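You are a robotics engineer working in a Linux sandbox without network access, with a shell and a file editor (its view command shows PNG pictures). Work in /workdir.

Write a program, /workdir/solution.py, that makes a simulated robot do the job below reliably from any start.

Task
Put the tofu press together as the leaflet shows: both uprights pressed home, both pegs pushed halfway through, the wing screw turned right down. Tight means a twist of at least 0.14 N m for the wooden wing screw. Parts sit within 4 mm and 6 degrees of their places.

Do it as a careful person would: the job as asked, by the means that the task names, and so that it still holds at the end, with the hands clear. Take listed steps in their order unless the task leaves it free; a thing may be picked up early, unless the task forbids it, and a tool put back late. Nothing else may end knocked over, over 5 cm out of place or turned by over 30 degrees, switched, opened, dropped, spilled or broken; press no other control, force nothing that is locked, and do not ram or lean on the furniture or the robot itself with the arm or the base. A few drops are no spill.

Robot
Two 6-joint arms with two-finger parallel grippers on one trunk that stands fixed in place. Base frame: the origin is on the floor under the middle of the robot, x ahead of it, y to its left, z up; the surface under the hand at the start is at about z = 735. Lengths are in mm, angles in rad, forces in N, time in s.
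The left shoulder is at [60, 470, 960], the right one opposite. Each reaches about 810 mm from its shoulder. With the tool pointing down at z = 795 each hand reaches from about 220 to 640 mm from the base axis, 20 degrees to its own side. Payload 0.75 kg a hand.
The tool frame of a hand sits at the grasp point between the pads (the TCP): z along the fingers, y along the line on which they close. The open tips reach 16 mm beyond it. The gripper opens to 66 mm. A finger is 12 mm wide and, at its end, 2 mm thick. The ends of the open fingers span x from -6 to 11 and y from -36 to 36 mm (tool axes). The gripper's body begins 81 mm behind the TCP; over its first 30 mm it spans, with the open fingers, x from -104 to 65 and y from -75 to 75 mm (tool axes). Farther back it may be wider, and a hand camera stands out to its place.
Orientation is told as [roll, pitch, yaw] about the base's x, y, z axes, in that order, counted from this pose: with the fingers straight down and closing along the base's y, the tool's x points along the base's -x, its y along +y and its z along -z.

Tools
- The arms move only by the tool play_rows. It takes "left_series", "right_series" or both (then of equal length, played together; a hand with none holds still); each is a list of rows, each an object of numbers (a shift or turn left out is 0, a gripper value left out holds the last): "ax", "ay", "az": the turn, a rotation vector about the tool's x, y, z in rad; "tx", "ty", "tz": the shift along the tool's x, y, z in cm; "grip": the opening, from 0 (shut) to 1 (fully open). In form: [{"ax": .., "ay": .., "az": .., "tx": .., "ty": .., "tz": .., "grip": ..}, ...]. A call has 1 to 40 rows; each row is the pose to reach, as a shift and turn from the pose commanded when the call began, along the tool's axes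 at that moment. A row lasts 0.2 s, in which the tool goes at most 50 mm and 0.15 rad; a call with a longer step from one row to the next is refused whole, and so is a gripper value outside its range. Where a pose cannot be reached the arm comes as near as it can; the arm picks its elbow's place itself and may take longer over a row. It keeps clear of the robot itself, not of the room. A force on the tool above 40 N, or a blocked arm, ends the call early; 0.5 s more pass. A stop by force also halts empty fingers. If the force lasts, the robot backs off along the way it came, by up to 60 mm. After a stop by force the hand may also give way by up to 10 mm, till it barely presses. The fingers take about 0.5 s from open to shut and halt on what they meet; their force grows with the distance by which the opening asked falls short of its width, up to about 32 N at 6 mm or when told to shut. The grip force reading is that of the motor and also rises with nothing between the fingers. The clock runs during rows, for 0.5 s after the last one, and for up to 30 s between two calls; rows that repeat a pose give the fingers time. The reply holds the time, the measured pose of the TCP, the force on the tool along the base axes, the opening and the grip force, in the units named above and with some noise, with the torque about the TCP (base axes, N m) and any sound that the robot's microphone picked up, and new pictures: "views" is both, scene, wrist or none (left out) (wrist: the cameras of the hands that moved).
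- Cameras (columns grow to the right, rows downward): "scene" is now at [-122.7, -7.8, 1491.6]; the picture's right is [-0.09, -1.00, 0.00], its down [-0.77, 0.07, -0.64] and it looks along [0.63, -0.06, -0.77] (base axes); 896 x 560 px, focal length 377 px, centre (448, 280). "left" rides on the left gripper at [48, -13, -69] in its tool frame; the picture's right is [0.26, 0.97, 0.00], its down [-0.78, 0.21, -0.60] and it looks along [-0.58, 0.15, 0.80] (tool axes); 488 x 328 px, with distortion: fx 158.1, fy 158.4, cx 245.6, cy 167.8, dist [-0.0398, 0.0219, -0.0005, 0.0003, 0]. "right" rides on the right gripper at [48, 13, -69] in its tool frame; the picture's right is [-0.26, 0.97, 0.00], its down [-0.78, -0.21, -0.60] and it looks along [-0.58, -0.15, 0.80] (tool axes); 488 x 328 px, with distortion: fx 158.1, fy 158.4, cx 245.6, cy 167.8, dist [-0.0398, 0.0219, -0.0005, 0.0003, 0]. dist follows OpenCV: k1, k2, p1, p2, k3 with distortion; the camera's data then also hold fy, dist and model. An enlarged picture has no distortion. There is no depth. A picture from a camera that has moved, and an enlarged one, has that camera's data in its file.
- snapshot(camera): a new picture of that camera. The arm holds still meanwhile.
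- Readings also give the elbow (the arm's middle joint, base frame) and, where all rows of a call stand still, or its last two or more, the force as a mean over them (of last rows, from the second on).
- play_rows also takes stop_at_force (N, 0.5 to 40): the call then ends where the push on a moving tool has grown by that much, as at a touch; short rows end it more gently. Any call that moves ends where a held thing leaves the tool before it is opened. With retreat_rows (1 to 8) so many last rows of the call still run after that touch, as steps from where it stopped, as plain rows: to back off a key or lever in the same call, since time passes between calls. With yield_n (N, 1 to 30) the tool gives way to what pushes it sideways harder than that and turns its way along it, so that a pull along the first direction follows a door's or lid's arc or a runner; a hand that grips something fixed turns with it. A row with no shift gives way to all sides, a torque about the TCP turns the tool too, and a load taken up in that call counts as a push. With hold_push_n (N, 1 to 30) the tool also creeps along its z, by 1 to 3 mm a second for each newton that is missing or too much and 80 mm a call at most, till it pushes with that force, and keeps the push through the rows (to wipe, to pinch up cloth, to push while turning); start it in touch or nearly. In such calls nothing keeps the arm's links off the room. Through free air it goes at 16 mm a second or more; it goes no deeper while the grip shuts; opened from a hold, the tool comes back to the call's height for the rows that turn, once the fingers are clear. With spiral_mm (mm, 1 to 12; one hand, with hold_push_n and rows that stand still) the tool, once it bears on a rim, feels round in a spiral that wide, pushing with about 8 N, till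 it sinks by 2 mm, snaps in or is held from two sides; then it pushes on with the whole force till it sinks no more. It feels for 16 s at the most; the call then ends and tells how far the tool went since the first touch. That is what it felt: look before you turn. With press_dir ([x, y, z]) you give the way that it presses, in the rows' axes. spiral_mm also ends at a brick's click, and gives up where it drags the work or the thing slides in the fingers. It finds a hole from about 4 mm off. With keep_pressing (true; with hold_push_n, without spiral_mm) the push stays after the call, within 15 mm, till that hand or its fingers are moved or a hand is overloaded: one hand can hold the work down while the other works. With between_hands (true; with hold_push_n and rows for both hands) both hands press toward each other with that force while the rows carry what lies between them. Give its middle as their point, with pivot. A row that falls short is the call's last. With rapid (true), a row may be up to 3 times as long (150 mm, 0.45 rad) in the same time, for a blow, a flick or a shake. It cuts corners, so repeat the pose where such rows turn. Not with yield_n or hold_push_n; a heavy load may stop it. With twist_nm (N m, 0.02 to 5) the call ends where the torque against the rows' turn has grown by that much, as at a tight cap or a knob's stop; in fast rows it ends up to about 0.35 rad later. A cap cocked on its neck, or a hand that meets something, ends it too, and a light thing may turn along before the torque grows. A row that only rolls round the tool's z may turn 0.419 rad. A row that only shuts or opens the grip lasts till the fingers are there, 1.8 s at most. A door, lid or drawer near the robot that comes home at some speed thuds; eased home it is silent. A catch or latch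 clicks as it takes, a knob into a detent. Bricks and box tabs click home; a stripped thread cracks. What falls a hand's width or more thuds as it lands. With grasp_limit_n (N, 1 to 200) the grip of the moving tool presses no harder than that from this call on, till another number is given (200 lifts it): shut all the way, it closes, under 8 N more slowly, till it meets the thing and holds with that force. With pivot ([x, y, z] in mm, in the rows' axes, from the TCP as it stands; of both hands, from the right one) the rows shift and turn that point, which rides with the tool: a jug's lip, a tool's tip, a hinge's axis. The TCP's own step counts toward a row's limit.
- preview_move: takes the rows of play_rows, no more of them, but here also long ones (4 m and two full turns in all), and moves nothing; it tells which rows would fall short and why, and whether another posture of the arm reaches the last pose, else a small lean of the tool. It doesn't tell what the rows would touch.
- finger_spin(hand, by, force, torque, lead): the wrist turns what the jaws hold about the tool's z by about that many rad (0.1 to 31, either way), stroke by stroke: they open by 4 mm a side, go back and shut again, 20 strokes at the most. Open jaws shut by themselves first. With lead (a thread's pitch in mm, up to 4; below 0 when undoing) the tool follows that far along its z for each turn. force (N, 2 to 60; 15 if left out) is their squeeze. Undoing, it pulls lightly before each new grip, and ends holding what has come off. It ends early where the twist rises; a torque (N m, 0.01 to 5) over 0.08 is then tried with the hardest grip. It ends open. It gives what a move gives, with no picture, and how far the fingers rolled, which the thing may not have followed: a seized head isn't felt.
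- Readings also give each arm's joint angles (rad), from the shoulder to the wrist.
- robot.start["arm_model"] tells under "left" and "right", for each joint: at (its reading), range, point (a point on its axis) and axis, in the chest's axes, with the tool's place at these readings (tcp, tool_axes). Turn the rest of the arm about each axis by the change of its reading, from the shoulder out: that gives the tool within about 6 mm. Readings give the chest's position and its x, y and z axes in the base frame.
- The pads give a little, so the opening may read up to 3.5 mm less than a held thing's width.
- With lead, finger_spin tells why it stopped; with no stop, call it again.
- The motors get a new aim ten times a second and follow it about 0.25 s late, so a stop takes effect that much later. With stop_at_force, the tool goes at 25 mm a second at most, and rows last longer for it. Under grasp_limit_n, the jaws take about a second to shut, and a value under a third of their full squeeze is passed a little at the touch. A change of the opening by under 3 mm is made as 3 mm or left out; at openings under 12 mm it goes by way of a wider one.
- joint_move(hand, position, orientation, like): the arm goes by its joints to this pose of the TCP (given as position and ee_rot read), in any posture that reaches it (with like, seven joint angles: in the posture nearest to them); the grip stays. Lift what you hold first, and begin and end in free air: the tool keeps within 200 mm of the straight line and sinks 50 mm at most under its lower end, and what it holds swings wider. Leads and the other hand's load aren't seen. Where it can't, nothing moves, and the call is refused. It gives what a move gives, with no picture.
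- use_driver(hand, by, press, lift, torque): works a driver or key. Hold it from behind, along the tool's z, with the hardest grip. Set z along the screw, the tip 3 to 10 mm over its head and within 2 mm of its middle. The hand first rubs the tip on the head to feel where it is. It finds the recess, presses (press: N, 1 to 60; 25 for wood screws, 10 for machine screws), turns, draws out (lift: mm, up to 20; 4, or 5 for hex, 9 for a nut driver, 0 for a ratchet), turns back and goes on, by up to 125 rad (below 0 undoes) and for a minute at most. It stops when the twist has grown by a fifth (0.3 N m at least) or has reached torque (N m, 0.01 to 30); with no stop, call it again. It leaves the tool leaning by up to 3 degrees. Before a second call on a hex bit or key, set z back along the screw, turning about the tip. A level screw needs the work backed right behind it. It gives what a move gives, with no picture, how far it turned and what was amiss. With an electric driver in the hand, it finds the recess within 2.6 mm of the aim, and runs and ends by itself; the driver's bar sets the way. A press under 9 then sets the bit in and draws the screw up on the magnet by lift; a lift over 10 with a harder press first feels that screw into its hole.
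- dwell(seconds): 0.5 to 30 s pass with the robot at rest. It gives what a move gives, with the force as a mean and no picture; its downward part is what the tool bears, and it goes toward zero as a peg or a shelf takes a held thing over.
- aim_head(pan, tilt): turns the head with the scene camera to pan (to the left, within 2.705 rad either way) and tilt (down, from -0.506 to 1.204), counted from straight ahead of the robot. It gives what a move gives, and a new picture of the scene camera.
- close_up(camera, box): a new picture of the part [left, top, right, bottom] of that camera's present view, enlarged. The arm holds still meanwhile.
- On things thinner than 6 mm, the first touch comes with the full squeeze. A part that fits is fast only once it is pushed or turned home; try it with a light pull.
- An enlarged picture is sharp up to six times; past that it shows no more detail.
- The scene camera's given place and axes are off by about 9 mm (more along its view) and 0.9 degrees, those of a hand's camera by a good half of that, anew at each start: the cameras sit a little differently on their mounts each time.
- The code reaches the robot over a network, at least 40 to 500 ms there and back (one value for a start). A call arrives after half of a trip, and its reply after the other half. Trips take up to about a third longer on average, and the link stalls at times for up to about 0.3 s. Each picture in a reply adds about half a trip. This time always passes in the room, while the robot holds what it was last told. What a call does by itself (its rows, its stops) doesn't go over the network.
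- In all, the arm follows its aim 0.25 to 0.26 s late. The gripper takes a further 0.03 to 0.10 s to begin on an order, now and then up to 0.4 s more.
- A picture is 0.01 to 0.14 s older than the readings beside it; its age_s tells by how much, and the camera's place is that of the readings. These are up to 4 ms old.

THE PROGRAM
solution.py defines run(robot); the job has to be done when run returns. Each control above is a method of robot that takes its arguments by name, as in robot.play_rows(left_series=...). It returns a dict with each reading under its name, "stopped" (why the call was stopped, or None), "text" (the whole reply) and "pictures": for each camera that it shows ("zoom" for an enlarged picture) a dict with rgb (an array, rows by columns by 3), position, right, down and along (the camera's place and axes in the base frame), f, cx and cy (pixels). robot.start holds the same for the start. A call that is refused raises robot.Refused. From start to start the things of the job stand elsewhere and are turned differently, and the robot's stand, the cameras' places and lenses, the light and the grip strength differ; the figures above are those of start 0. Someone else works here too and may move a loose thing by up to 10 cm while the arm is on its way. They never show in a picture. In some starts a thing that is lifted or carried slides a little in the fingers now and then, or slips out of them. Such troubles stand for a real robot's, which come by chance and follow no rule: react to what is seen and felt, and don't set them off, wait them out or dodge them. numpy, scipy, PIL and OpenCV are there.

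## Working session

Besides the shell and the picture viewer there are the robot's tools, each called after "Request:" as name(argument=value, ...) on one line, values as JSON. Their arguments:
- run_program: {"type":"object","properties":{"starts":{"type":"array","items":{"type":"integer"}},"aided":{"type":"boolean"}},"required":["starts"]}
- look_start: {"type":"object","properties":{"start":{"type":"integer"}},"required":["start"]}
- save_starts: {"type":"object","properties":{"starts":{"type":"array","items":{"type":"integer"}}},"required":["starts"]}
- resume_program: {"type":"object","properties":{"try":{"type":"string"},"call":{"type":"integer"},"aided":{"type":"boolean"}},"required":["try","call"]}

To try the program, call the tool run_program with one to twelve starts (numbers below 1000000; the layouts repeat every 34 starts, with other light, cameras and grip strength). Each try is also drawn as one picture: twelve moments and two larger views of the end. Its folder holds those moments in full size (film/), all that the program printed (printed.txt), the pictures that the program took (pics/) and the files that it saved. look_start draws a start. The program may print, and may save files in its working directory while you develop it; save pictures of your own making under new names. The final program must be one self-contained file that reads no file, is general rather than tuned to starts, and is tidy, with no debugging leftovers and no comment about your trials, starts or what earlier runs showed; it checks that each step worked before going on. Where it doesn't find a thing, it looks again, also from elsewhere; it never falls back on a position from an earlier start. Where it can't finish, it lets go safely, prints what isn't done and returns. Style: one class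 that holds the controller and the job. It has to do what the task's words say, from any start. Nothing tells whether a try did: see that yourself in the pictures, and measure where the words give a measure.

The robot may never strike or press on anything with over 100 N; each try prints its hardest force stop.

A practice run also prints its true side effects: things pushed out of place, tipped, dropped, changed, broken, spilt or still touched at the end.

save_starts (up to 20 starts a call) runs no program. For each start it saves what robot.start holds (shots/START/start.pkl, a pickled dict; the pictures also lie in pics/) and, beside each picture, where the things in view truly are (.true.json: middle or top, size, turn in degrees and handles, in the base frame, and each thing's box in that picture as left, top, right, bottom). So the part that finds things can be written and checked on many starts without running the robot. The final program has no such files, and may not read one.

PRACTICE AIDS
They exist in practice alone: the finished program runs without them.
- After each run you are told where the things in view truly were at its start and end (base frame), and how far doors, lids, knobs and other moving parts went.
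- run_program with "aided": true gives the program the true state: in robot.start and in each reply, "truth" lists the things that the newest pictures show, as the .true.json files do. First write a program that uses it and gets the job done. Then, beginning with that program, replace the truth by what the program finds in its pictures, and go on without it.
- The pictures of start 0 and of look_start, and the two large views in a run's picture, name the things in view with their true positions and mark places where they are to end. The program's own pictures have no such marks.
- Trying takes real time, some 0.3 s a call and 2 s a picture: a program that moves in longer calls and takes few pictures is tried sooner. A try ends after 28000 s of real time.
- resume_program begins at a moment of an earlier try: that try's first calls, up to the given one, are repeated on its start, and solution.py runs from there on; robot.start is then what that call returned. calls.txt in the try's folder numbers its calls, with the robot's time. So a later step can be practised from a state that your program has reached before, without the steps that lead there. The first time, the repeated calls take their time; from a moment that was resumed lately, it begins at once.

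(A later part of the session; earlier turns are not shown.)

```bash
cd /workdir; ls; wc -l src/*; cat build.py; cat src/ed.py 2>/dev/null || cat ed.py
```

```text
an1.py
an2.py
an3.py
an4.py
an5.py
build.py
cal_008_start1.pkl
cal_008_start18.pkl
dev.py
ed.py
fing.pkl
g1.py
g10.py
g2.py
g3.py
g4.py
g5.py
g6.py
g7.py
g8.py
g9.py
harness.py
k0.py
kin0.py
m.png
mont.py
offplan.py
pics
plot.py
runs
shots
solution.py
src
start0
tab.py
tab.txt
tab2.py
v.py
x1.py
x2.py
x3.py
x4.py
      0 src/__pycache__
     70 src/a_math.py
     99 src/b_shape.py
    182 src/c_parts.py
    293 src/d_vision.py
     72 src/e_arm.py
    111 src/f_plan.py
     48 src/g_find.py
    244 src/h_arm.py
    247 src/i_see.py
    187 src/j_plan.py
    276 src/l_job.py
   1829 total
import glob,sys
s=''.join(open(f).read() for f in sorted(glob.glob('/workdir/src/[a-j]_*.py'))+sorted(glob.glob('/workdir/src/[l-m]_*.py')))
if len(sys.argv)>1: s+='\n\n'+open('/workdir/harness.py').read()+'\n'+open(sys.argv[1]).read()
open('/workdir/solution.py','w').write(s)
def sub(f,a,b,n=1):
    f='/workdir/'+(f if '.' in f else __import__('glob').glob('/workdir/src/'+f+'_*.py')[0][9:])
    s=open(f).read();assert a in s,(f,a);open(f,'w').write(s.replace(a,b) if n==0 else s.replace(a,b,n))
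def setdef(f,name,text):
    import re
    f='/workdir/'+(f if '.' in f else __import__('glob').glob('/workdir/src/'+f+'_*.py')[0][9:])
    s=open(f).read();m=re.search(r'^( *)def '+name+r'\(',s,re.M);ind=m.group(1)
    e=re.search(r'\n\n+(?= {0,%d}\S)'%len(ind),s[m.end():])
    end=m.end()+e.start() if e else len(s.rstrip('\n'))
    open(f,'w').write(s[:m.start()]+text.strip('\n')+s[end:])wc: src/__pycache__: Is a directory
```

```bash
cd /workdir; cat src/a_*.py src/b_*.py src/c_*.py
```

```text
"""Puts the tofu press together with two arms, guided by the head and hand cameras.

Lengths are in mm and angles in rad. A pose is a 4 x 4 matrix in the base frame.
"""
from functools import lru_cache
from types import SimpleNamespace as Record

import cv2
import numpy as np
from scipy.spatial.transform import Rotation

X, Y, Z = np.eye(3)
DEG = np.pi / 180


def unit(v):
    v = np.asarray(v, float)
    return v / np.maximum(np.linalg.norm(v, axis=-1, keepdims=True), 1e-12)


def turn(vector):
    return Rotation.from_rotvec(vector).as_matrix()


def turn_of(matrix):
    return Rotation.from_matrix(matrix).as_rotvec()


def pose(place=(0, 0, 0), axes=None):
    out = np.eye(4)
    out[:3, 3] = place
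    if axes is not None:
        out[:3, :3] = axes
    return out


def inverse(a):
    return pose(-a[:3, :3].T @ a[:3, 3], a[:3, :3].T)


def carry(a, points):
    return np.asarray(points, float) @ a[:3, :3].T + a[:3, 3]


def nudge(a, step):
    """The pose shifted by step[:3] and turned about its own origin by step[3:], in outer axes."""
    return pose(a[:3, 3] + step[:3], turn(step[3:]) @ a[:3, :3])


def shifted(a, shift):
    return pose(a[:3, 3] + shift, a[:3, :3])


def gap(a, b):
    """The step that nudge takes from pose a to pose b."""
    return np.r_[b[:3, 3] - a[:3, 3], turn_of(b[:3, :3] @ a[:3, :3].T)]


def length(v):
    return float(np.linalg.norm(v))


def spread(shift, angle):
    """The information matrix of a pose that is known to so many mm and degrees."""
    return np.diag(1 / np.r_[np.ones(3) * shift, np.ones(3) * angle * DEG] ** 2)


def cross_matrix(v):
    return np.array([[0, -v[2], v[1]], [v[2], 0, -v[0]], [-v[1], v[0], 0]])


# ---------------------------------------------------------------- shapes
# A shape is a list of edge samples, which are matched to pictures, and of solids, which hide
# things and must not be hit. An edge sample is: point on the axis of the rounding, tangent, the
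# normals of the two faces, rounding radius, weight, and side (non-zero on a round flank).

def new_shape():
    return Record(edges=[], solids=[])


def add_edge(shape, a, b, first, second, radius=0.0, weight=1.0, step=4.0):
    a, b, first, second = (np.asarray(v, float) for v in (a, b, first, second))
    span = length(b - a)
    trim = min(radius + 0.8, 0.35 * span)
    inset = radius * (first + second) / (1 + first @ second)
    for s in np.linspace(trim, span - trim, max(2, int(span / step) + 1)):
        shape.edges.append(np.r_[a + (b - a) * s / span - inset, unit(b - a), first, second,
                                 radius, weight, 0])


def add_solid(shape, low, high, axes=np.eye(3), round_=False):
    low, high = np.asarray(low, float), np.asarray(high, float)
    shape.solids.append((pose(axes @ (low + high) / 2, axes), (high - low) / 2, round_))


def add_prism(shape, outline, low, high, radius, axes=np.eye(3), ends=(1, 1), weight=1.0):
    """Edges of an anticlockwise outline in x and y, drawn out along z; ends weights the two faces."""
    outline = np.asarray(outline, float)
    count = len(outline)
    ways = unit(np.roll(outline, -1, 0) - outline)
    normals = np.c_[ways[:, 1], -ways[:, 0], np.zeros(count)] @ axes.T
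    for i in range(count):
        here, there = outline[i], outline[(i + 1) % count]
        for level, sign, share in ((low, -1, ends[0]), (high, 1, ends[1])):
            if share:
                add_edge(shape, axes @ np.r_[here, level], axes @ np.r_[there, level], normals[i],
                         sign * axes[:, 2], radius, weight * share)
        if ways[i - 1, 0] * ways[i, 1] - ways[i - 1, 1] * ways[i, 0] > 0.9:
            add_edge(shape, axes @ np.r_[here, low], axes @ np.r_[here, high], normals[i - 1],
                     normals[i], radius, weight)


def oblong(low, high):
    return [(low[0], low[1]), (high[0], low[1]), (high[0], high[1]), (low[0], high[1])]


def add_box(shape, low, high, radius, ends=(1, 1), solid=True, weight=1.0):
    add_prism(shape, oblong(low, high), low[2], high[2], radius, ends=ends, weight=weight)
    if solid:
        add_solid(shape, low, high)


def add_slot(shape, centre, half, up=1, weight=1.0):
    """The rim of an oblong hole in a level face."""
    corners = [np.r_[c, 0] + centre for c in oblong(-np.array(half), half)]
    for i, inward in enumerate((Y, -X, -Y, X)):
        add_edge(shape, corners[i], corners[(i + 1) % 4], up * Z, inward, 0, weight, 3.0)


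def add_circle(shape, centre, normal, radius, rounding=0.0, hole=False, weight=1.0):
    normal = np.asarray(normal, float)
    across = unit(np.cross(normal, X if abs(normal[0]) < 0.9 else Y))
    for angle in np.linspace(0, 2 * np.pi, max(10, int(radius * 1.8)), endpoint=False):
        out = turn(angle * normal) @ across
        point = np.asarray(centre) + (radius - rounding) * out - rounding * normal
        shape.edges.append(np.r_[point, np.cross(normal, out), normal, -out if hole else out,
                                 rounding, weight, 0])


def add_rod(shape, radius, low, high, rounding=0.0, ends=(1, 1), centre=(0, 0), weight=1.0):
    """A round piece along z."""
    trim = min(rounding + 0.8, 0.4 * (high - low))
    for level in np.linspace(low + trim, high - trim, max(2, int((high - low) / 3))):
        for side in (-1, 1):
            shape.edges.append(np.r_[centre, level, Z, X, Y, radius, weight, side])
    for level, sign, share in ((low, -1, ends[0]), (high, 1, ends[1])):
        if share:
            add_circle(shape, np.r_[centre, level], sign * Z, radius, rounding, weight=weight * share)
    add_solid(shape, np.r_[np.array(centre) - radius, low], np.r_[np.array(centre) + radius, high],
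              round_=True)


def finished(shape):
    """Adds the corners of each solid and a net of points over the shape's skin."""
    shape.edges = np.array(shape.edges).reshape(-1, 15)
    shape.hulls, skin = [], [np.zeros((0, 3))]
    for place, half, round_ in shape.solids:
        counts = np.clip(np.ceil(half / 7), 1, 12).astype(int) + 1
        net = np.stack(np.meshgrid(*(np.linspace(-1, 1, n) for n in counts)), -1).reshape(-1, 3)
        net = net[np.abs(net).max(1) == 1]
        hull = net[np.abs(net).min(1) == 1]
        if round_:
            ring = [(np.cos(a), np.sin(a)) for a in np.arange(12) * np.pi / 6]
            net = np.array([(*r, z) for z in np.linspace(-1, 1, counts[2]) for r in ring])
            hull = net[np.abs(net[:, 2]) == 1]
        shape.hulls.append(carry(place, hull * half))
        skin.append(carry(place, net * half))
    shape.skin = np.vstack(skin)
    return shape


# ---------------------------------------------------------------- the kit
# Kit axes: the origin is the middle of the base's top, x away from the robot, y along the base.

SURFACE, BOARD_TOP, TABLE_TOP = 735.0, -24.0, -36.0
GROOVE_X, NOTCH_Y, POST_Y = 50.3, 65.0, 108.0
SIDE_AXES = np.array([Y, Z, X]).T


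def board_shape():
    """The board with its racks, sockets and rails."""
    s = new_shape()
    add_box(s, (-220, -450, TABLE_TOP), (120, 450, BOARD_TOP), 0.5, ends=(0, 0.25), solid=False)
    add_solid(s, (-220, -450, TABLE_TOP), (120, 450, BOARD_TOP))
    for y in (375, 270):
        add_box(s, (-191.8, y - 19.8, BOARD_TOP), (-148.2, y + 19.8, -12), 0, ends=(0, 0.3), weight=0.5)
        add_slot(s, (-170, y, -12), (12.8, 9.8))
    for x in (-180, -130):
        add_box(s, (x - 4, -270, BOARD_TOP), (x + 4, -185, -9), 0, ends=(0, 1), weight=0.5)
    for x in (-85, -30, 30, 85):
        for near in (x - 13.5, x + 5.5):
            add_solid(s, (near, 275, BOARD_TOP), (near + 8, 325, -6))
    add_rod(s, 20, BOARD_TOP, 0, ends=(0, 1), centre=(-145, -375), weight=0.3)
    add_circle(s, (-145, -375, 0), Z, 9.8, hole=True, weight=0.5)
    return finished(s)


def table_shape():
    """The table, with room for the leaflet and for what else lies behind and beside the board."""
    s = new_shape()
    add_solid(s, (-600, -900, TABLE_TOP - 40), (600, 900, TABLE_TOP))
    add_solid(s, (165, -240, TABLE_TOP), (330, 240, 240))
    add_solid(s, (140, -700, TABLE_TOP), (500, 700, 10))
    add_solid(s, (-600, 560, TABLE_TOP), (500, 900, 10))
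    return finished(s)


def base_shape():
    s = new_shape()
    add_box(s, (-85, -135, BOARD_TOP), (85, 135, 0), 3, ends=(0.2, 1))
    for k in (-1, 1):
        add_slot(s, (GROOVE_X * k, 0, 0), (5.3, 85.6), weight=0.5)
        add_slot(s, (0, POST_Y * k, 0), (12.3, 9.3), weight=2)
    return finished(s)


def side_shape(half, height, notch, floor, holes, rows):
    """A mould side: thickness along x, length along y, its notches open toward +z."""
    s = new_shape()
    low, high = -height / 2, height / 2
    cuts = [notch + 5.4, notch - 5.4, -notch + 5.4, -notch - 5.4]
    outline = [(-half, low), (half, low), (half, high)]
    for a, b in (cuts[:2], cuts[2:]):
        outline += [(a, high), (a, floor), (b, floor), (b, high)]
    add_prism(s, outline + [(-half, high)], -5, 5, 0.0, SIDE_AXES)
    add_solid(s, (-5, -half, low), (5, half, floor))
    for a, b in ((cuts[0], half), (cuts[2], cuts[1]), (-half, cuts[3])):
        add_solid(s, (-5, a, low), (5, b, high))
    for y in holes:
        for z in rows:
            for k in (-1, 1):
                add_circle(s, (5 * k, y, z), k * X, 2, hole=True, weight=0.4)
    return finished(s)


def plate_shape():
    s = new_shape()
    add_box(s, (-43, -58, -19), (43, 58, -9.3), 0.9, ends=(0.5, 1))
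    add_rod(s, 10.8, -9.3, 19, 1.0, ends=(0, 0.5), weight=0.6)
    return finished(s)


def block_shape():
    s = new_shape()
    add_rod(s, 22, -28, 28, 2.5, ends=(0, 1))
    add_circle(s, (0, 0, -28), -Z, 22, 1.5)
    add_circle(s, (0, 0, 28), Z, 11.1, hole=True)
    add_circle(s, (0, 0, -28), -Z, 12.7, hole=True)
    return finished(s)


def upright_shape():
    s = new_shape()
    add_box(s, (-16, -13, -53), (16, 13, 23), 2.0)
    add_box(s, (-12, -9, -71), (12, 9, -53), 1.75, ends=(1, 0))
    add_box(s, (-12, -9, 23), (12, 9, 71), 2.0, ends=(0, 1))
    for k in (-1, 1):
        add_circle(s, (12 * k, 0, 52), k * X, 4.5, hole=True, weight=1.5)
    return finished(s)


def beam_shape():
    s = new_shape()
    add_box(s, (-22, -130, -12), (22, 130, 12), 2.25)
    for k in (-1, 1):
        add_circle(s, (0, 0, 12 * k), k * Z, 9.5, hole=True)
        for y in (-POST_Y, POST_Y):
            add_slot(s, (0, y, 12 * k), (12.6, 9.7), k)
    return finished(s)


def peg_shape():
    s = new_shape()
    add_rod(s, 4, -35, 35, ends=(0, 0))
    add_rod(s, 2.8, -40, 40, ends=(0, 0), weight=0)
    for k in (-1, 1):
        add_circle(s, (0, 0, 40 * k), k * Z, 2.8)
    return finished(s)


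def screw_shape():
    s = new_shape()
    add_box(s, (-7.5, -27, 16.75), (7.5, 27, 35.5), 3.75)
    add_rod(s, 8, 9.25, 16.75, ends=(0, 0), weight=0.5)
    add_rod(s, 14, -0.75, 9.25, 1.0)
    add_rod(s, 9.1, -21, -0.75, ends=(0, 0), weight=0.3)
    add_rod(s, 7, -30, -21, ends=(0, 0))
    add_rod(s, 5, -35.5, -30, ends=(0, 0), weight=0)
    add_circle(s, (0, 0, -35.5), -Z, 5)
    return finished(s)


# ---------------------------------------------------------------- the robot's own shapes

FULL_OPENING, RELEASE = 66.0, 7.0
PAD = np.array([3.5, 0.0, 8.0])


def finger_section(z, opening):
    """A finger's extent at z in tool axes: lowest and highest x, inner and outer y."""
    back = 16 - z
    return (-1.3 - 0.346 * back, 8.3 + 0.21 * back, opening / 2 + 0.06 + 0.092 * back,
            opening / 2 + min(2.7 + 0.406 * back, 28))


@lru_cache(maxsize=None)
def hand_shape(opening):
    """The gripper in tool axes. Its edges are the fingers' outline as the hand's camera sees it;
    its balls (middle and radius) enclose it, with more room the farther they are from the tips."""
    s, balls = new_shape(), []
    for k in (-1, 1):
        levels = (16, 11, 5, -2, -10, -22, -36, -56)
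        for top, bottom in zip(levels, levels[1:]):
            low, high, _, outer = finger_section(0.3 * top + 0.7 * bottom, opening)
            inner = finger_section(top, opening)[2]
            add_solid(s, (low, min(k * inner, k * outer), bottom), (high, max(k * inner, k * outer), top))
        middle = k * (opening / 2 + 18)
        add_solid(s, (-26, middle - 10, -77), (24, middle + 10, -56))
        for i, j, first, second in ((0, 2, -X, -k * Y), (1, 3, X, k * Y)):
            ends = [finger_section(z, opening) for z in (16, -22)]
            add_edge(s, *[(e[i], k * e[j], z) for e, z in zip(ends, (16, -22))], first, second, step=2)
        low, high, inner, _ = finger_section(16, opening)
        add_edge(s, (low, k * inner, 16), (high, k * inner, 16), -k * Y, Z, step=1.2)
        for z in (14.4, 12, 9, 5.5, 1.5, -3.5, -10, -17, -25, -35, -47, -64):
            low, high, inner, outer = finger_section(max(z, -56), opening)
            radius = (outer - inner) / 2
            balls += [(x, k * (inner + outer) / 2, z, radius * (1.1 if z > 0 else 1.25))
                      for x in np.linspace(low + 0.8 * radius, high - 0.8 * radius, 3 if z > -30 else 2)]
    add_solid(s, (-23, -76, -103), (23, 76, -77))
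    add_solid(s, (-42, -26, -200), (24, 26, -103))
    add_solid(s, (-118, -24, -145), (-42, 24, -98))
    add_solid(s, (20, -32, -104), (65, 32, -79))
    balls += [(x, y, -90, 21) for x in (-11, 11) for y in np.linspace(-64, 64, 6)]
    balls += [(-8, 0, z, 42) for z in (-130, -165, -200)] + [(x, 0, -121, 36) for x in (-60, -96)]
    balls += [(50, y, -91, 24) for y in (-16, 16)]
    s.balls = np.array(balls)
    return finished(s)


def link_shape(radius, span):
    s = new_shape()
    add_solid(s, (-radius, -radius, -radius), (radius, radius, span + 0.5 * radius), round_=True)
    return finished(s)


def trunk_shape(shoulders):
    s = new_shape()
    add_solid(s, (-400, -700, 780), (140, 700, 915))
    for x, y, z in shoulders:
        add_solid(s, (x - 100, y - 100, 780), (x + 100, y + 100, z - 25), round_=True)
    return finished(s)
```

```bash
cd /workdir; cat src/d_*.py src/e_*.py src/g_*.py
```

```text
# ---------------------------------------------------------------- fitting shapes to pictures
# Cameras and things are frames: a pose relative to a parent frame, with a prior belief.

CONTRASTS = np.array([[1 / 3, 1 / 3, 1 / 3], [1.7, -1.7, 0], [0.6, 0.6, -1.2]], np.float32)


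def frame(local, parent=None, shape=None, name=""):
    return Record(local=np.array(local, float), parent=parent, shape=shape, name=name)


def world(node):
    return node.local if node.parent is None else world(node.parent) @ node.local


def attach(node, parent):
    """Gives a frame another parent and leaves it where it is."""
    node.local = world(node) if parent is None else inverse(world(parent)) @ world(node)
    node.parent = parent


def among(node, nodes):
    return any(node is other for other in nodes)


def sliding(shift, angle=None):
    """The covariance of a pose that may have slid and turned on a level top."""
    return np.diag(np.r_[shift, shift, 0.02 * shift, np.array([0.01, 0.01, 1]) * (angle or 0.4 * shift) * DEG] ** 2)


def swinging(part, shift, angle):
    """The covariance of a held part that may have slid between the pads, or swung about them."""
    lever = np.eye(6)
    lever[:3, 3:] = -cross_matrix(part.local[:3, 3] - PAD)
    return lever @ np.diag(np.r_[shift, 0.7, shift, np.array([1.5, angle, 1.5]) * DEG] ** 2) @ lever.T


def lineage(node):
    return [] if node is None else [node] + lineage(node.parent)


def camera_pose(picture):
    axes = np.array([picture["right"], picture["down"], picture["along"]], float).T
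    return pose(picture["position"], Rotation.from_matrix(axes).as_matrix())


def new_view(picture, eye):
    """A picture, also as lightness and two colour contrasts, with the frame of its camera."""
    rgb = np.asarray(picture["rgb"])[..., :3]
    smooth = cv2.GaussianBlur(rgb.astype(np.float32), (0, 0), 0.8)
    return Record(rgb=rgb, smooth=smooth, image=cv2.transform(np.log(smooth + 25), CONTRASTS), eye=eye,
                  f=float(picture["f"]), centre=np.array([picture["cx"], picture["cy"]], float) - 0.5,
                  size=np.array(rgb.shape[1::-1]), slopes={})


def project(view, points, eye=None):
    local = carry(inverse(world(view.eye) if eye is None else eye), points)
    depth = np.maximum(local[..., 2], 1.0)
    return view.centre + view.f * local[..., :2] / depth[..., None], local[..., 2]


def ray_to_level(view, pixels, level):
    eye = world(view.eye)
    pixels = np.asarray(pixels, float)
    rays = np.concatenate([(pixels - view.centre) / view.f, np.ones(pixels.shape[:-1] + (1,))], -1)
    rays = rays @ eye[:3, :3].T
    return eye[:3, 3] + rays * ((level - eye[2, 3]) / rays[..., 2:])


def solids_of(nodes):
    """All solids of these frames as arrays in the base frame."""
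    rows = [(world(n) @ place, half, round_, id(n)) for n in nodes
            for place, half, round_ in n.shape.solids]
    places = np.array([r[0] for r in rows]).reshape(-1, 4, 4)
    return Record(axes=places[:, :3, :3], centre=places[:, :3, 3],
                  half=np.array([r[1] for r in rows]).reshape(-1, 3),
                  round=np.array([r[2] for r in rows], bool), owner=np.array([r[3] for r in rows]))


def hidden(points, eye, solids, grow):
    """Which points are behind one of the solids, each grown by its margin."""
    out = np.zeros(len(points), bool)
    if not len(points) or not len(solids.half):
        return out
    rays = eye - points
    spans = np.linalg.norm(rays, axis=1)
    rays = rays / spans[:, None]
    half = np.maximum(solids.half + np.reshape(grow, (-1, 1)), 0.01)
    offset = eye - solids.centre
    miss = (offset ** 2).sum(1) - (rays @ offset.T) ** 2
    i, k = np.nonzero(miss < (half ** 2).sum(1))
    start = np.einsum("nij,ni->nj", solids.axes[k], points[i] - solids.centre[k])
    way = np.einsum("nij,ni->nj", solids.axes[k], rays[i])
    way = np.where(np.abs(way) < 1e-9, 1e-9, way)
    one, two = (-half[k] - start) / way, (half[k] - start) / way
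    enter, leave = np.minimum(one, two).max(1), np.maximum(one, two).min(1)
    a, b = (way[:, :2] ** 2).sum(1), (way[:, :2] * start[:, :2]).sum(1)
    root = b * b - a * ((start[:, :2] ** 2).sum(1) - half[k, 0] ** 2)
    chord = np.sqrt(np.maximum(root, 0))
    enter = np.where(solids.round[k], np.maximum(enter, (-b - chord) / a), enter)
    leave = np.where(solids.round[k], np.minimum(leave, (-b + chord) / a), leave)
    out[i[(leave > enter + 1e-6) & (leave > 1.0) & (enter < spans[i] - 5)]] = True
    return out


def outline_of(shape, eye):
    """The edge points that face a camera at eye (shape's axes): points, tangents, weights, outward."""
    e = shape.edges
    axis, tangent, first, second = e[:, :3], e[:, 3:6], e[:, 6:9], e[:, 9:12]
    radius, weight, side = e[:, 12], e[:, 13], e[:, 14]
    ray = unit(eye - axis)
    facing = np.c_[(ray * first).sum(1), (ray * second).sum(1)]
    across = unit(np.cross(tangent, ray))
    middle = unit(first + second)
    across *= np.where(side != 0, side, np.sign((across * middle).sum(1)))[:, None]
    crease = (facing.min(1) > 0) & (side == 0)
    rounded = crease & (radius > 0)
    keep = ((facing.max(1) > 0.08) | (side != 0)) & (np.abs((ray * tangent).sum(1)) < 0.95)
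    keep &= ~(rounded & (facing.min(1) < 0.15))
    points = axis + radius[:, None] * np.where(crease[:, None], middle, across)
    weight = weight * np.where(rounded, 0.15 / np.maximum(radius, 1.0) ** 2, 1.0)
    index = np.nonzero(keep)[0]
    return Record(points=points[keep], tangent=tangent[keep], weight=weight[keep],
                  outward=across[keep], rim=~crease[keep], index=index)


def visible_edges(view, node, solids, margin=1.0):
    place, eye = world(node), world(view.eye)[:3, 3]
    o = outline_of(node.shape, carry(inverse(place), eye))
    points = carry(place, o.points)
    pixels, depth = project(view, points)
    keep = (depth > 15) & (pixels > 4).all(1) & (pixels < view.size - 5).all(1)
    keep[keep] = ~hidden(points[keep], eye, solids, np.where(solids.owner == id(node), -0.9, margin))
    along = unit(project(view, points[keep] + 0.5 * o.tangent[keep] @ place[:3, :3].T)[0] - pixels[keep])
    normal = np.c_[along[:, 1], -along[:, 0]]
    outward = project(view, points[keep] + 0.5 * o.outward[keep] @ place[:3, :3].T)[0] - pixels[keep]
    normal *= np.where((normal * outward).sum(1) < 0, -1, 1)[:, None]
    return Record(view=view, node=node, local=o.points[keep], pixels=pixels[keep], normal=normal,
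                  weight=o.weight[keep], scale=view.f / depth[keep], rim=o.rim[keep],
                  index=o.index[keep])


def sample(image, pixels):
    pixels = np.asarray(pixels, np.float32)
    flat = pixels.reshape(-1, 2)
    count = len(flat)
    flat = np.vstack([flat, np.zeros((-count % 512, 2), np.float32)]).reshape(-1, 512, 2)
    if not count:
        return np.zeros(pixels.shape[:-1] + image.shape[2:], np.float32)
    out = cv2.remap(image, flat, None, cv2.INTER_LINEAR, borderMode=cv2.BORDER_REPLICATE)
    return out.reshape((-1,) + image.shape[2:])[:count].reshape(pixels.shape[:-1] + image.shape[2:])


def find_edges(edges, reach):
    """Looks across each edge sample, reach mm either way, for the likeliest step in the picture."""
    window = np.clip(reach * edges.scale, 2.0, 40)
    steps = np.arange(-int(window.max()) - 5, int(window.max()) + 6)
    line = edges.pixels[:, None] + steps[None, :, None] * edges.normal[:, None]
    along = (edges.normal[:, ::-1] * [1, -1])[:, None] * np.clip(0.7 * edges.scale, 0.8, 2)[:, None, None]
    profile = sum(sample(edges.view.smooth, line + k * along) for k in (-1, 0, 1)) / 3
    tones = np.log(profile + 25) @ CONTRASTS.T
    slope = np.linalg.norm(tones[:, 2:] - tones[:, :-2], axis=2)[:, 2:-2] / 2
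    before, here, after = slope[:, :-2], slope[:, 1:-1], slope[:, 2:]
    steps = steps[4:-4]
    peak = (here >= before) & (here > after) & (here > 0.018) & (np.abs(steps) <= window[:, None] + 0.5)
    merit = peak * here / (here + 0.06) * np.exp(-(steps / window[:, None]) ** 2)
    best = merit.argmax(1)
    i = np.arange(len(best))
    near = profile[i[:, None], best[:, None] + 4 + np.arange(-3, 4)]
    change = np.diff(near, axis=1) @ CONTRASTS.T
    change = np.maximum((change * change[:, 2:4].sum(1, keepdims=True)).sum(2), 0) ** 2 + 1e-9
    edges.offset = steps[best] + change @ np.arange(-2.5, 3) / change.sum(1)
    edges.strength = np.where(merit[i, best] > 0, here[i, best] / (here[i, best] + 0.04), 0.0)
    edges.target = edges.pixels + edges.offset[:, None] * edges.normal


def edge_rows(edges, free):
    """How far each sample lies from its match, and how that changes with each free frame."""
    eye = world(edges.view.eye)
    points = carry(world(edges.node), edges.local)
    pixels, depth = project(edges.view, points)
    miss = ((edges.target - pixels) * edges.normal).sum(1)
    lean = ((pixels - edges.view.centre) * edges.normal).sum(1)
    slope = (np.c_[edges.view.f * edges.normal, -lean] / depth[:, None]) @ eye[:3, :3].T
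    rows = np.zeros((len(miss), 6 * len(free)))
    for k, node in enumerate(free):
        sign = among(node, lineage(edges.node)) - among(node, lineage(edges.view.eye))
        if sign:
            outer = np.eye(3) if node.parent is None else world(node.parent)[:3, :3]
            lever = np.cross(points - world(node)[:3, 3], slope)
            rows[:, 6 * k:6 * k + 6] = sign * np.c_[slope @ outer, lever @ outer]
    return miss, rows


def fit(views, things, blockers, beliefs, reaches=(4, 2.5, 1.5, 1.0)):
    """Moves the frames in beliefs, (frame, expected pose, information), till the edges of the
    things lie on those in the pictures. Tells the covariance and how well each thing matches."""
    free = [b[0] for b in beliefs]
    groups, normal = [], np.eye(6 * len(free))
    for reach in reaches:
        solids = solids_of(blockers)
        groups = [visible_edges(v, t, solids, 1.0 + 0.3 * reach) for v in views for t in things]
        groups = [g for g in groups if len(g.pixels)]
        for g in groups:
            find_edges(g, reach)
        for tight in (0.5, 0.35, 0.25):
            normal, pull = np.zeros((6 * len(free),) * 2), np.zeros(6 * len(free))
            for k, (node, expected, information) in enumerate(beliefs):
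                part = slice(6 * k, 6 * k + 6)
                normal[part, part] += information
                pull[part] += information @ gap(node.local, expected)
            for g in groups:
                miss, rows = edge_rows(g, free)
                width = np.maximum(tight * reach * g.scale, 0.5)
                noise = 0.5 ** 2 + (0.35 * g.scale) ** 2 + 0.3 * width ** 2
                weight = g.weight * g.strength / (1 + (miss / width) ** 2) ** 1.5 / noise * 0.5
                normal += rows.T @ (rows * weight[:, None])
                pull += rows.T @ (miss * weight)
                g.miss = miss
            if free:
                step = np.linalg.solve(normal, pull)
                for k, node in enumerate(free):
                    node.local = nudge(node.local, step[6 * k:6 * k + 6])
    matched, seen = {}, {}
    for g in groups:
        good = (g.strength > 0) * np.exp(-(g.miss / np.maximum(0.9 * g.scale, 1.2)) ** 2)
        matched[id(g.node)] = matched.get(id(g.node), 0) + (good * g.weight).sum()
        seen[id(g.node)] = seen.get(id(g.node), 0) + g.weight.sum()
    return Record(covariance=np.linalg.inv(normal), groups=groups,
                  matched=lambda *nodes: sum(matched.get(id(n), 0) for n in nodes),
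                  share=lambda *nodes: (sum(matched.get(id(n), 0) for n in nodes)
                                        / max(sum(seen.get(id(n), 0) for n in nodes), 8)))


def slope_maps(view, blur):
    """The strength of the picture's edges by direction, smeared over so many pixels."""
    if blur not in view.slopes:
        dx, dy = (cv2.Sobel(view.image, cv2.CV_32F, *d, scale=1 / 8) for d in ((1, 0), (0, 1)))
        xx, yy, xy = (dx * dx).sum(2), (dy * dy).sum(2), (dx * dy).sum(2)
        size = np.sqrt(xx + yy)
        heading = 0.5 * np.arctan2(2 * xy, xx - yy)
        size = np.clip((size - 0.015) / 0.06, 0, 1)
        disc = cv2.getStructuringElement(cv2.MORPH_ELLIPSE, (2 * (blur // 2) + 1,) * 2)
        maps = []
        for k in range(8):
            layer = size * np.maximum(np.cos(2 * (heading - k * np.pi / 8)), 0) ** 3
            layer = cv2.dilate(cv2.blur(layer.astype(np.float32), (3, 3)), disc)
            maps.append(cv2.GaussianBlur(layer, (0, 0), 0.5 * blur))
        view.slopes[blur] = np.array(maps)
    return view.slopes[blur]


def edge_score(view, blur, pixels, normal):
    """The edge strength under samples at these pixels (any leading axes), none outside the picture."""
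    maps = slope_maps(view, blur)
    layer = np.round(np.arctan2(normal[..., 1], normal[..., 0]) * 8 / np.pi).astype(int) % 8
    u, v = np.round(pixels[..., 0]).astype(int), np.round(pixels[..., 1]).astype(int)
    inside = (u >= 0) & (v >= 0) & (u < view.size[0]) & (v < view.size[1])
    return maps[layer, v.clip(0, view.size[1] - 1), u.clip(0, view.size[0] - 1)] * inside


def search(views, things, blockers, node, covariance, tries=1500):
    """Moves one frame to where the things' edges match best, within the given spread."""
    solids = solids_of(blockers)
    groups = [visible_edges(v, t, solids, 2.0) for v in views for t in things]
    stride = 1 + sum(len(g.pixels) for g in groups) // 450
    chance = np.random.default_rng(0)
    root = np.linalg.cholesky(covariance + 1e-10 * np.eye(6))
    start, origin = node.local.copy(), world(node)[:3, 3]
    outer = np.eye(3) if node.parent is None else world(node.parent)[:3, :3]
    pool = np.zeros((1, 6))
    for width, blur in ((1.0, 7), (0.4, 5), (0.2, 3), (0.1, 3)):
        draws = pool[chance.integers(len(pool), size=tries)] + width * chance.standard_normal((tries, 6))
        draws[:len(pool)] = pool
        steps = draws @ root.T
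        turns, shifts = turn(steps[:, 3:] @ outer.T), steps[:, :3] @ outer.T
        score, total = np.zeros(tries), 1e-6
        for g in groups:
            sign = among(node, lineage(g.node)) - among(node, lineage(g.view.eye))
            if not sign or not len(g.pixels):
                continue
            points = carry(world(g.node), g.local[::stride]) - origin
            if sign > 0:
                points = points @ turns.transpose(0, 2, 1) + shifts[:, None]
            else:
                points = (points - shifts[:, None]) @ turns
            pixels = project(g.view, points + origin)[0]
            score += edge_score(g.view, blur, pixels, g.normal[::stride]) @ g.weight[::stride]
            total += g.weight[::stride].sum()
        score = score / total - 0.004 * (draws ** 2).sum(1)
        pool = draws[np.argsort(-score)[:12]]
    node.local = nudge(start, root @ pool[0])


# ---------------------------------------------------------------- arm geometry

TOOL_DOWN = np.diag([-1.0, 1.0, -1.0])


def read_pose(reply, side):
    axes = Rotation.from_euler("xyz", reply[side + "_ee_rot"]).as_matrix() @ TOOL_DOWN
    return pose(reply[side + "_position"], axes)


def about(axis, angle):
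    """Turns about a main axis by an array of angles."""
    c, s = np.cos(angle), np.sin(angle)
    out = np.zeros(np.shape(angle) + (3, 3))
    i, j = (axis + 1) % 3, (axis + 2) % 3
    out[..., axis, axis] = 1
    out[..., i, i], out[..., j, j], out[..., j, i], out[..., i, j] = c, c, s, -s
    return out


def arm_geometry(model, chest):
    """Link lengths, limits and joint senses of one arm from the robot's own description."""
    used = [0, 1, 3, 4, 5, 6]
    points, at = np.array(model["point"], float)[used], np.array(model["at"])[used]
    sense = float(np.sign(model["axis"][0][2]))
    upper = (about(2, sense * at[0]) @ about(1, at[1])).T @ (points[2] - points[1])
    return Record(shoulder=points[1] + np.round(chest), sense=sense, upper=upper * [1, 0, 1],
                  fore=length(points[4] - points[2]), hand=length(model["tcp"] - points[4]),
                  limits=np.array(model["range"], float)[used])


def forward(arm, q):
    """The tool pose and each joint's axis and point; q may be an array of postures."""
    q = np.asarray(q, float)
    axes, place = np.broadcast_to(np.eye(3), q.shape[:-1] + (3, 3)), arm.shoulder + 0 * q[..., :3]
    links = (0 * Z, arm.upper, arm.fore * Z, 0 * Z, 0 * Z, arm.hand * Z)
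    spins, points = [], []
    for j, axis in enumerate((2, 1, 1, 2, 1, 2)):
        sense = arm.sense if axis == 2 else 1.0
        spins.append(sense * axes[..., axis])
        points.append(place)
        axes = axes @ about(axis, sense * q[..., j])
        place = place + axes @ links[j]
    tool = np.zeros(q.shape[:-1] + (4, 4))
    tool[..., :3, :3], tool[..., :3, 3], tool[..., 3, 3] = axes, place, 1
    return tool, np.stack(spins, -2), np.stack(points, -2)


def jacobian(arm, q):
    tool, spins, points = forward(arm, q)
    return np.c_[np.cross(spins, tool[:3, 3] - points), spins].T


def backward(arm, tool, flip=False):
    """The joint angles for a tool pose (or an array of them) and the reach that is left, in mm."""
    axes = tool[..., :3, :3]
    wrist = tool[..., :3, 3] - arm.hand * axes[..., 2] - arm.shoulder
    upper, lean = length(arm.upper), np.arctan2(arm.upper[0], arm.upper[2])
    far = np.linalg.norm(wrist, axis=-1)
    bend = np.arccos(np.clip((far ** 2 - upper ** 2 - arm.fore ** 2) / (2 * upper * arm.fore), -1, 1))
    waist = np.arctan2(wrist[..., 1], wrist[..., 0])
    lift = (np.arctan2(np.hypot(wrist[..., 0], wrist[..., 1]), wrist[..., 2]) - lean
            - np.arctan2(arm.fore * np.sin(bend), upper + arm.fore * np.cos(bend)))
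    m = np.swapaxes(about(2, waist) @ about(1, lift + bend + lean), -1, -2) @ axes
    sign = -1.0 if flip else 1.0
    roll = np.arctan2(sign * m[..., 1, 2], sign * m[..., 0, 2])
    spin = np.arctan2(sign * m[..., 2, 1], -sign * m[..., 2, 0])
    pitch = sign * np.arccos(np.clip(m[..., 2, 2], -1, 1))
    q = np.stack([arm.sense * waist, lift, bend + lean, arm.sense * roll, pitch, arm.sense * spin], -1)
    return q, upper + arm.fore - far



# ---------------------------------------------------------------- finding loose things

def silhouette(view, nodes, grow=0):
    mask = np.zeros(view.rgb.shape[:2], np.uint8)
    for node in nodes:
        for hull in node.shape.hulls:
            pixels, depth = project(view, carry(world(node), hull))
            if depth.min() > 20:
                outline = cv2.convexHull(np.round(pixels * 8).astype(np.int32))
                cv2.fillConvexPoly(mask, outline, 1, shift=3)
    if grow:
        mask = cv2.dilate(mask, np.ones((2 * grow + 1,) * 2, np.uint8))
    return mask > 0


def sweep(view, shape, turns, places, wood, known):
    """Scores a shape in each turn at each place: edges under its outline, wood inside it and none
    just outside. Where known things are seen, nothing counts either way."""
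    eye, middle = world(view.eye)[:3, 3], places.mean((0, 1))
    pixel = length(eye - middle) / view.f
    sign = np.where(known, 0, 2 * wood - 1).astype(np.float32)
    scores = np.zeros(places.shape[:2])
    for k, axes in enumerate(turns):
        node = frame(pose(middle, axes), shape=shape)
        e = visible_edges(Record(**{**vars(view), "size": view.size + 4000, "centre": view.centre + 2000}),
                          node, solids_of([node]))
        chosen = np.nonzero(e.weight >= 0.3 * np.median(e.weight))[0]
        chosen = chosen[::1 + len(chosen) // 70]
        pixels = project(view, places[k][:, None] + e.local[chosen] @ axes.T)[0]
        normal, rim = e.normal[chosen], e.rim[chosen]
        step = normal[rim] * max(3.0 / pixel, 2.0)
        inside, outside = sample(sign, pixels[:, rim] - step), sample(sign, pixels[:, rim] + step)
        body = shape.skin[::1 + len(shape.skin) // 30] * 0.85
        filling = sample(sign, project(view, places[k][:, None] + body @ axes.T)[0])
        scores[k] = (edge_score(view, 3, pixels, normal).mean(1) + 0.4 * (inside - outside).mean(1)
                     + 0.6 * filling.mean(1))
    return scores


def overlap(view, node, wood, known):
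    """How well a thing's silhouette and the wood around it agree, from 0 to 1."""
    own = silhouette(view, [node])
    around = silhouette(view, [node], max(3, int(0.16 * np.sqrt(own.sum())))) & ~known
    is_wood = wood > 0.5
    agreed = (own & around & is_wood).sum()
    return agreed / max((around & (own | is_wood)).sum(), 0.45 * own.sum(), 1)
```

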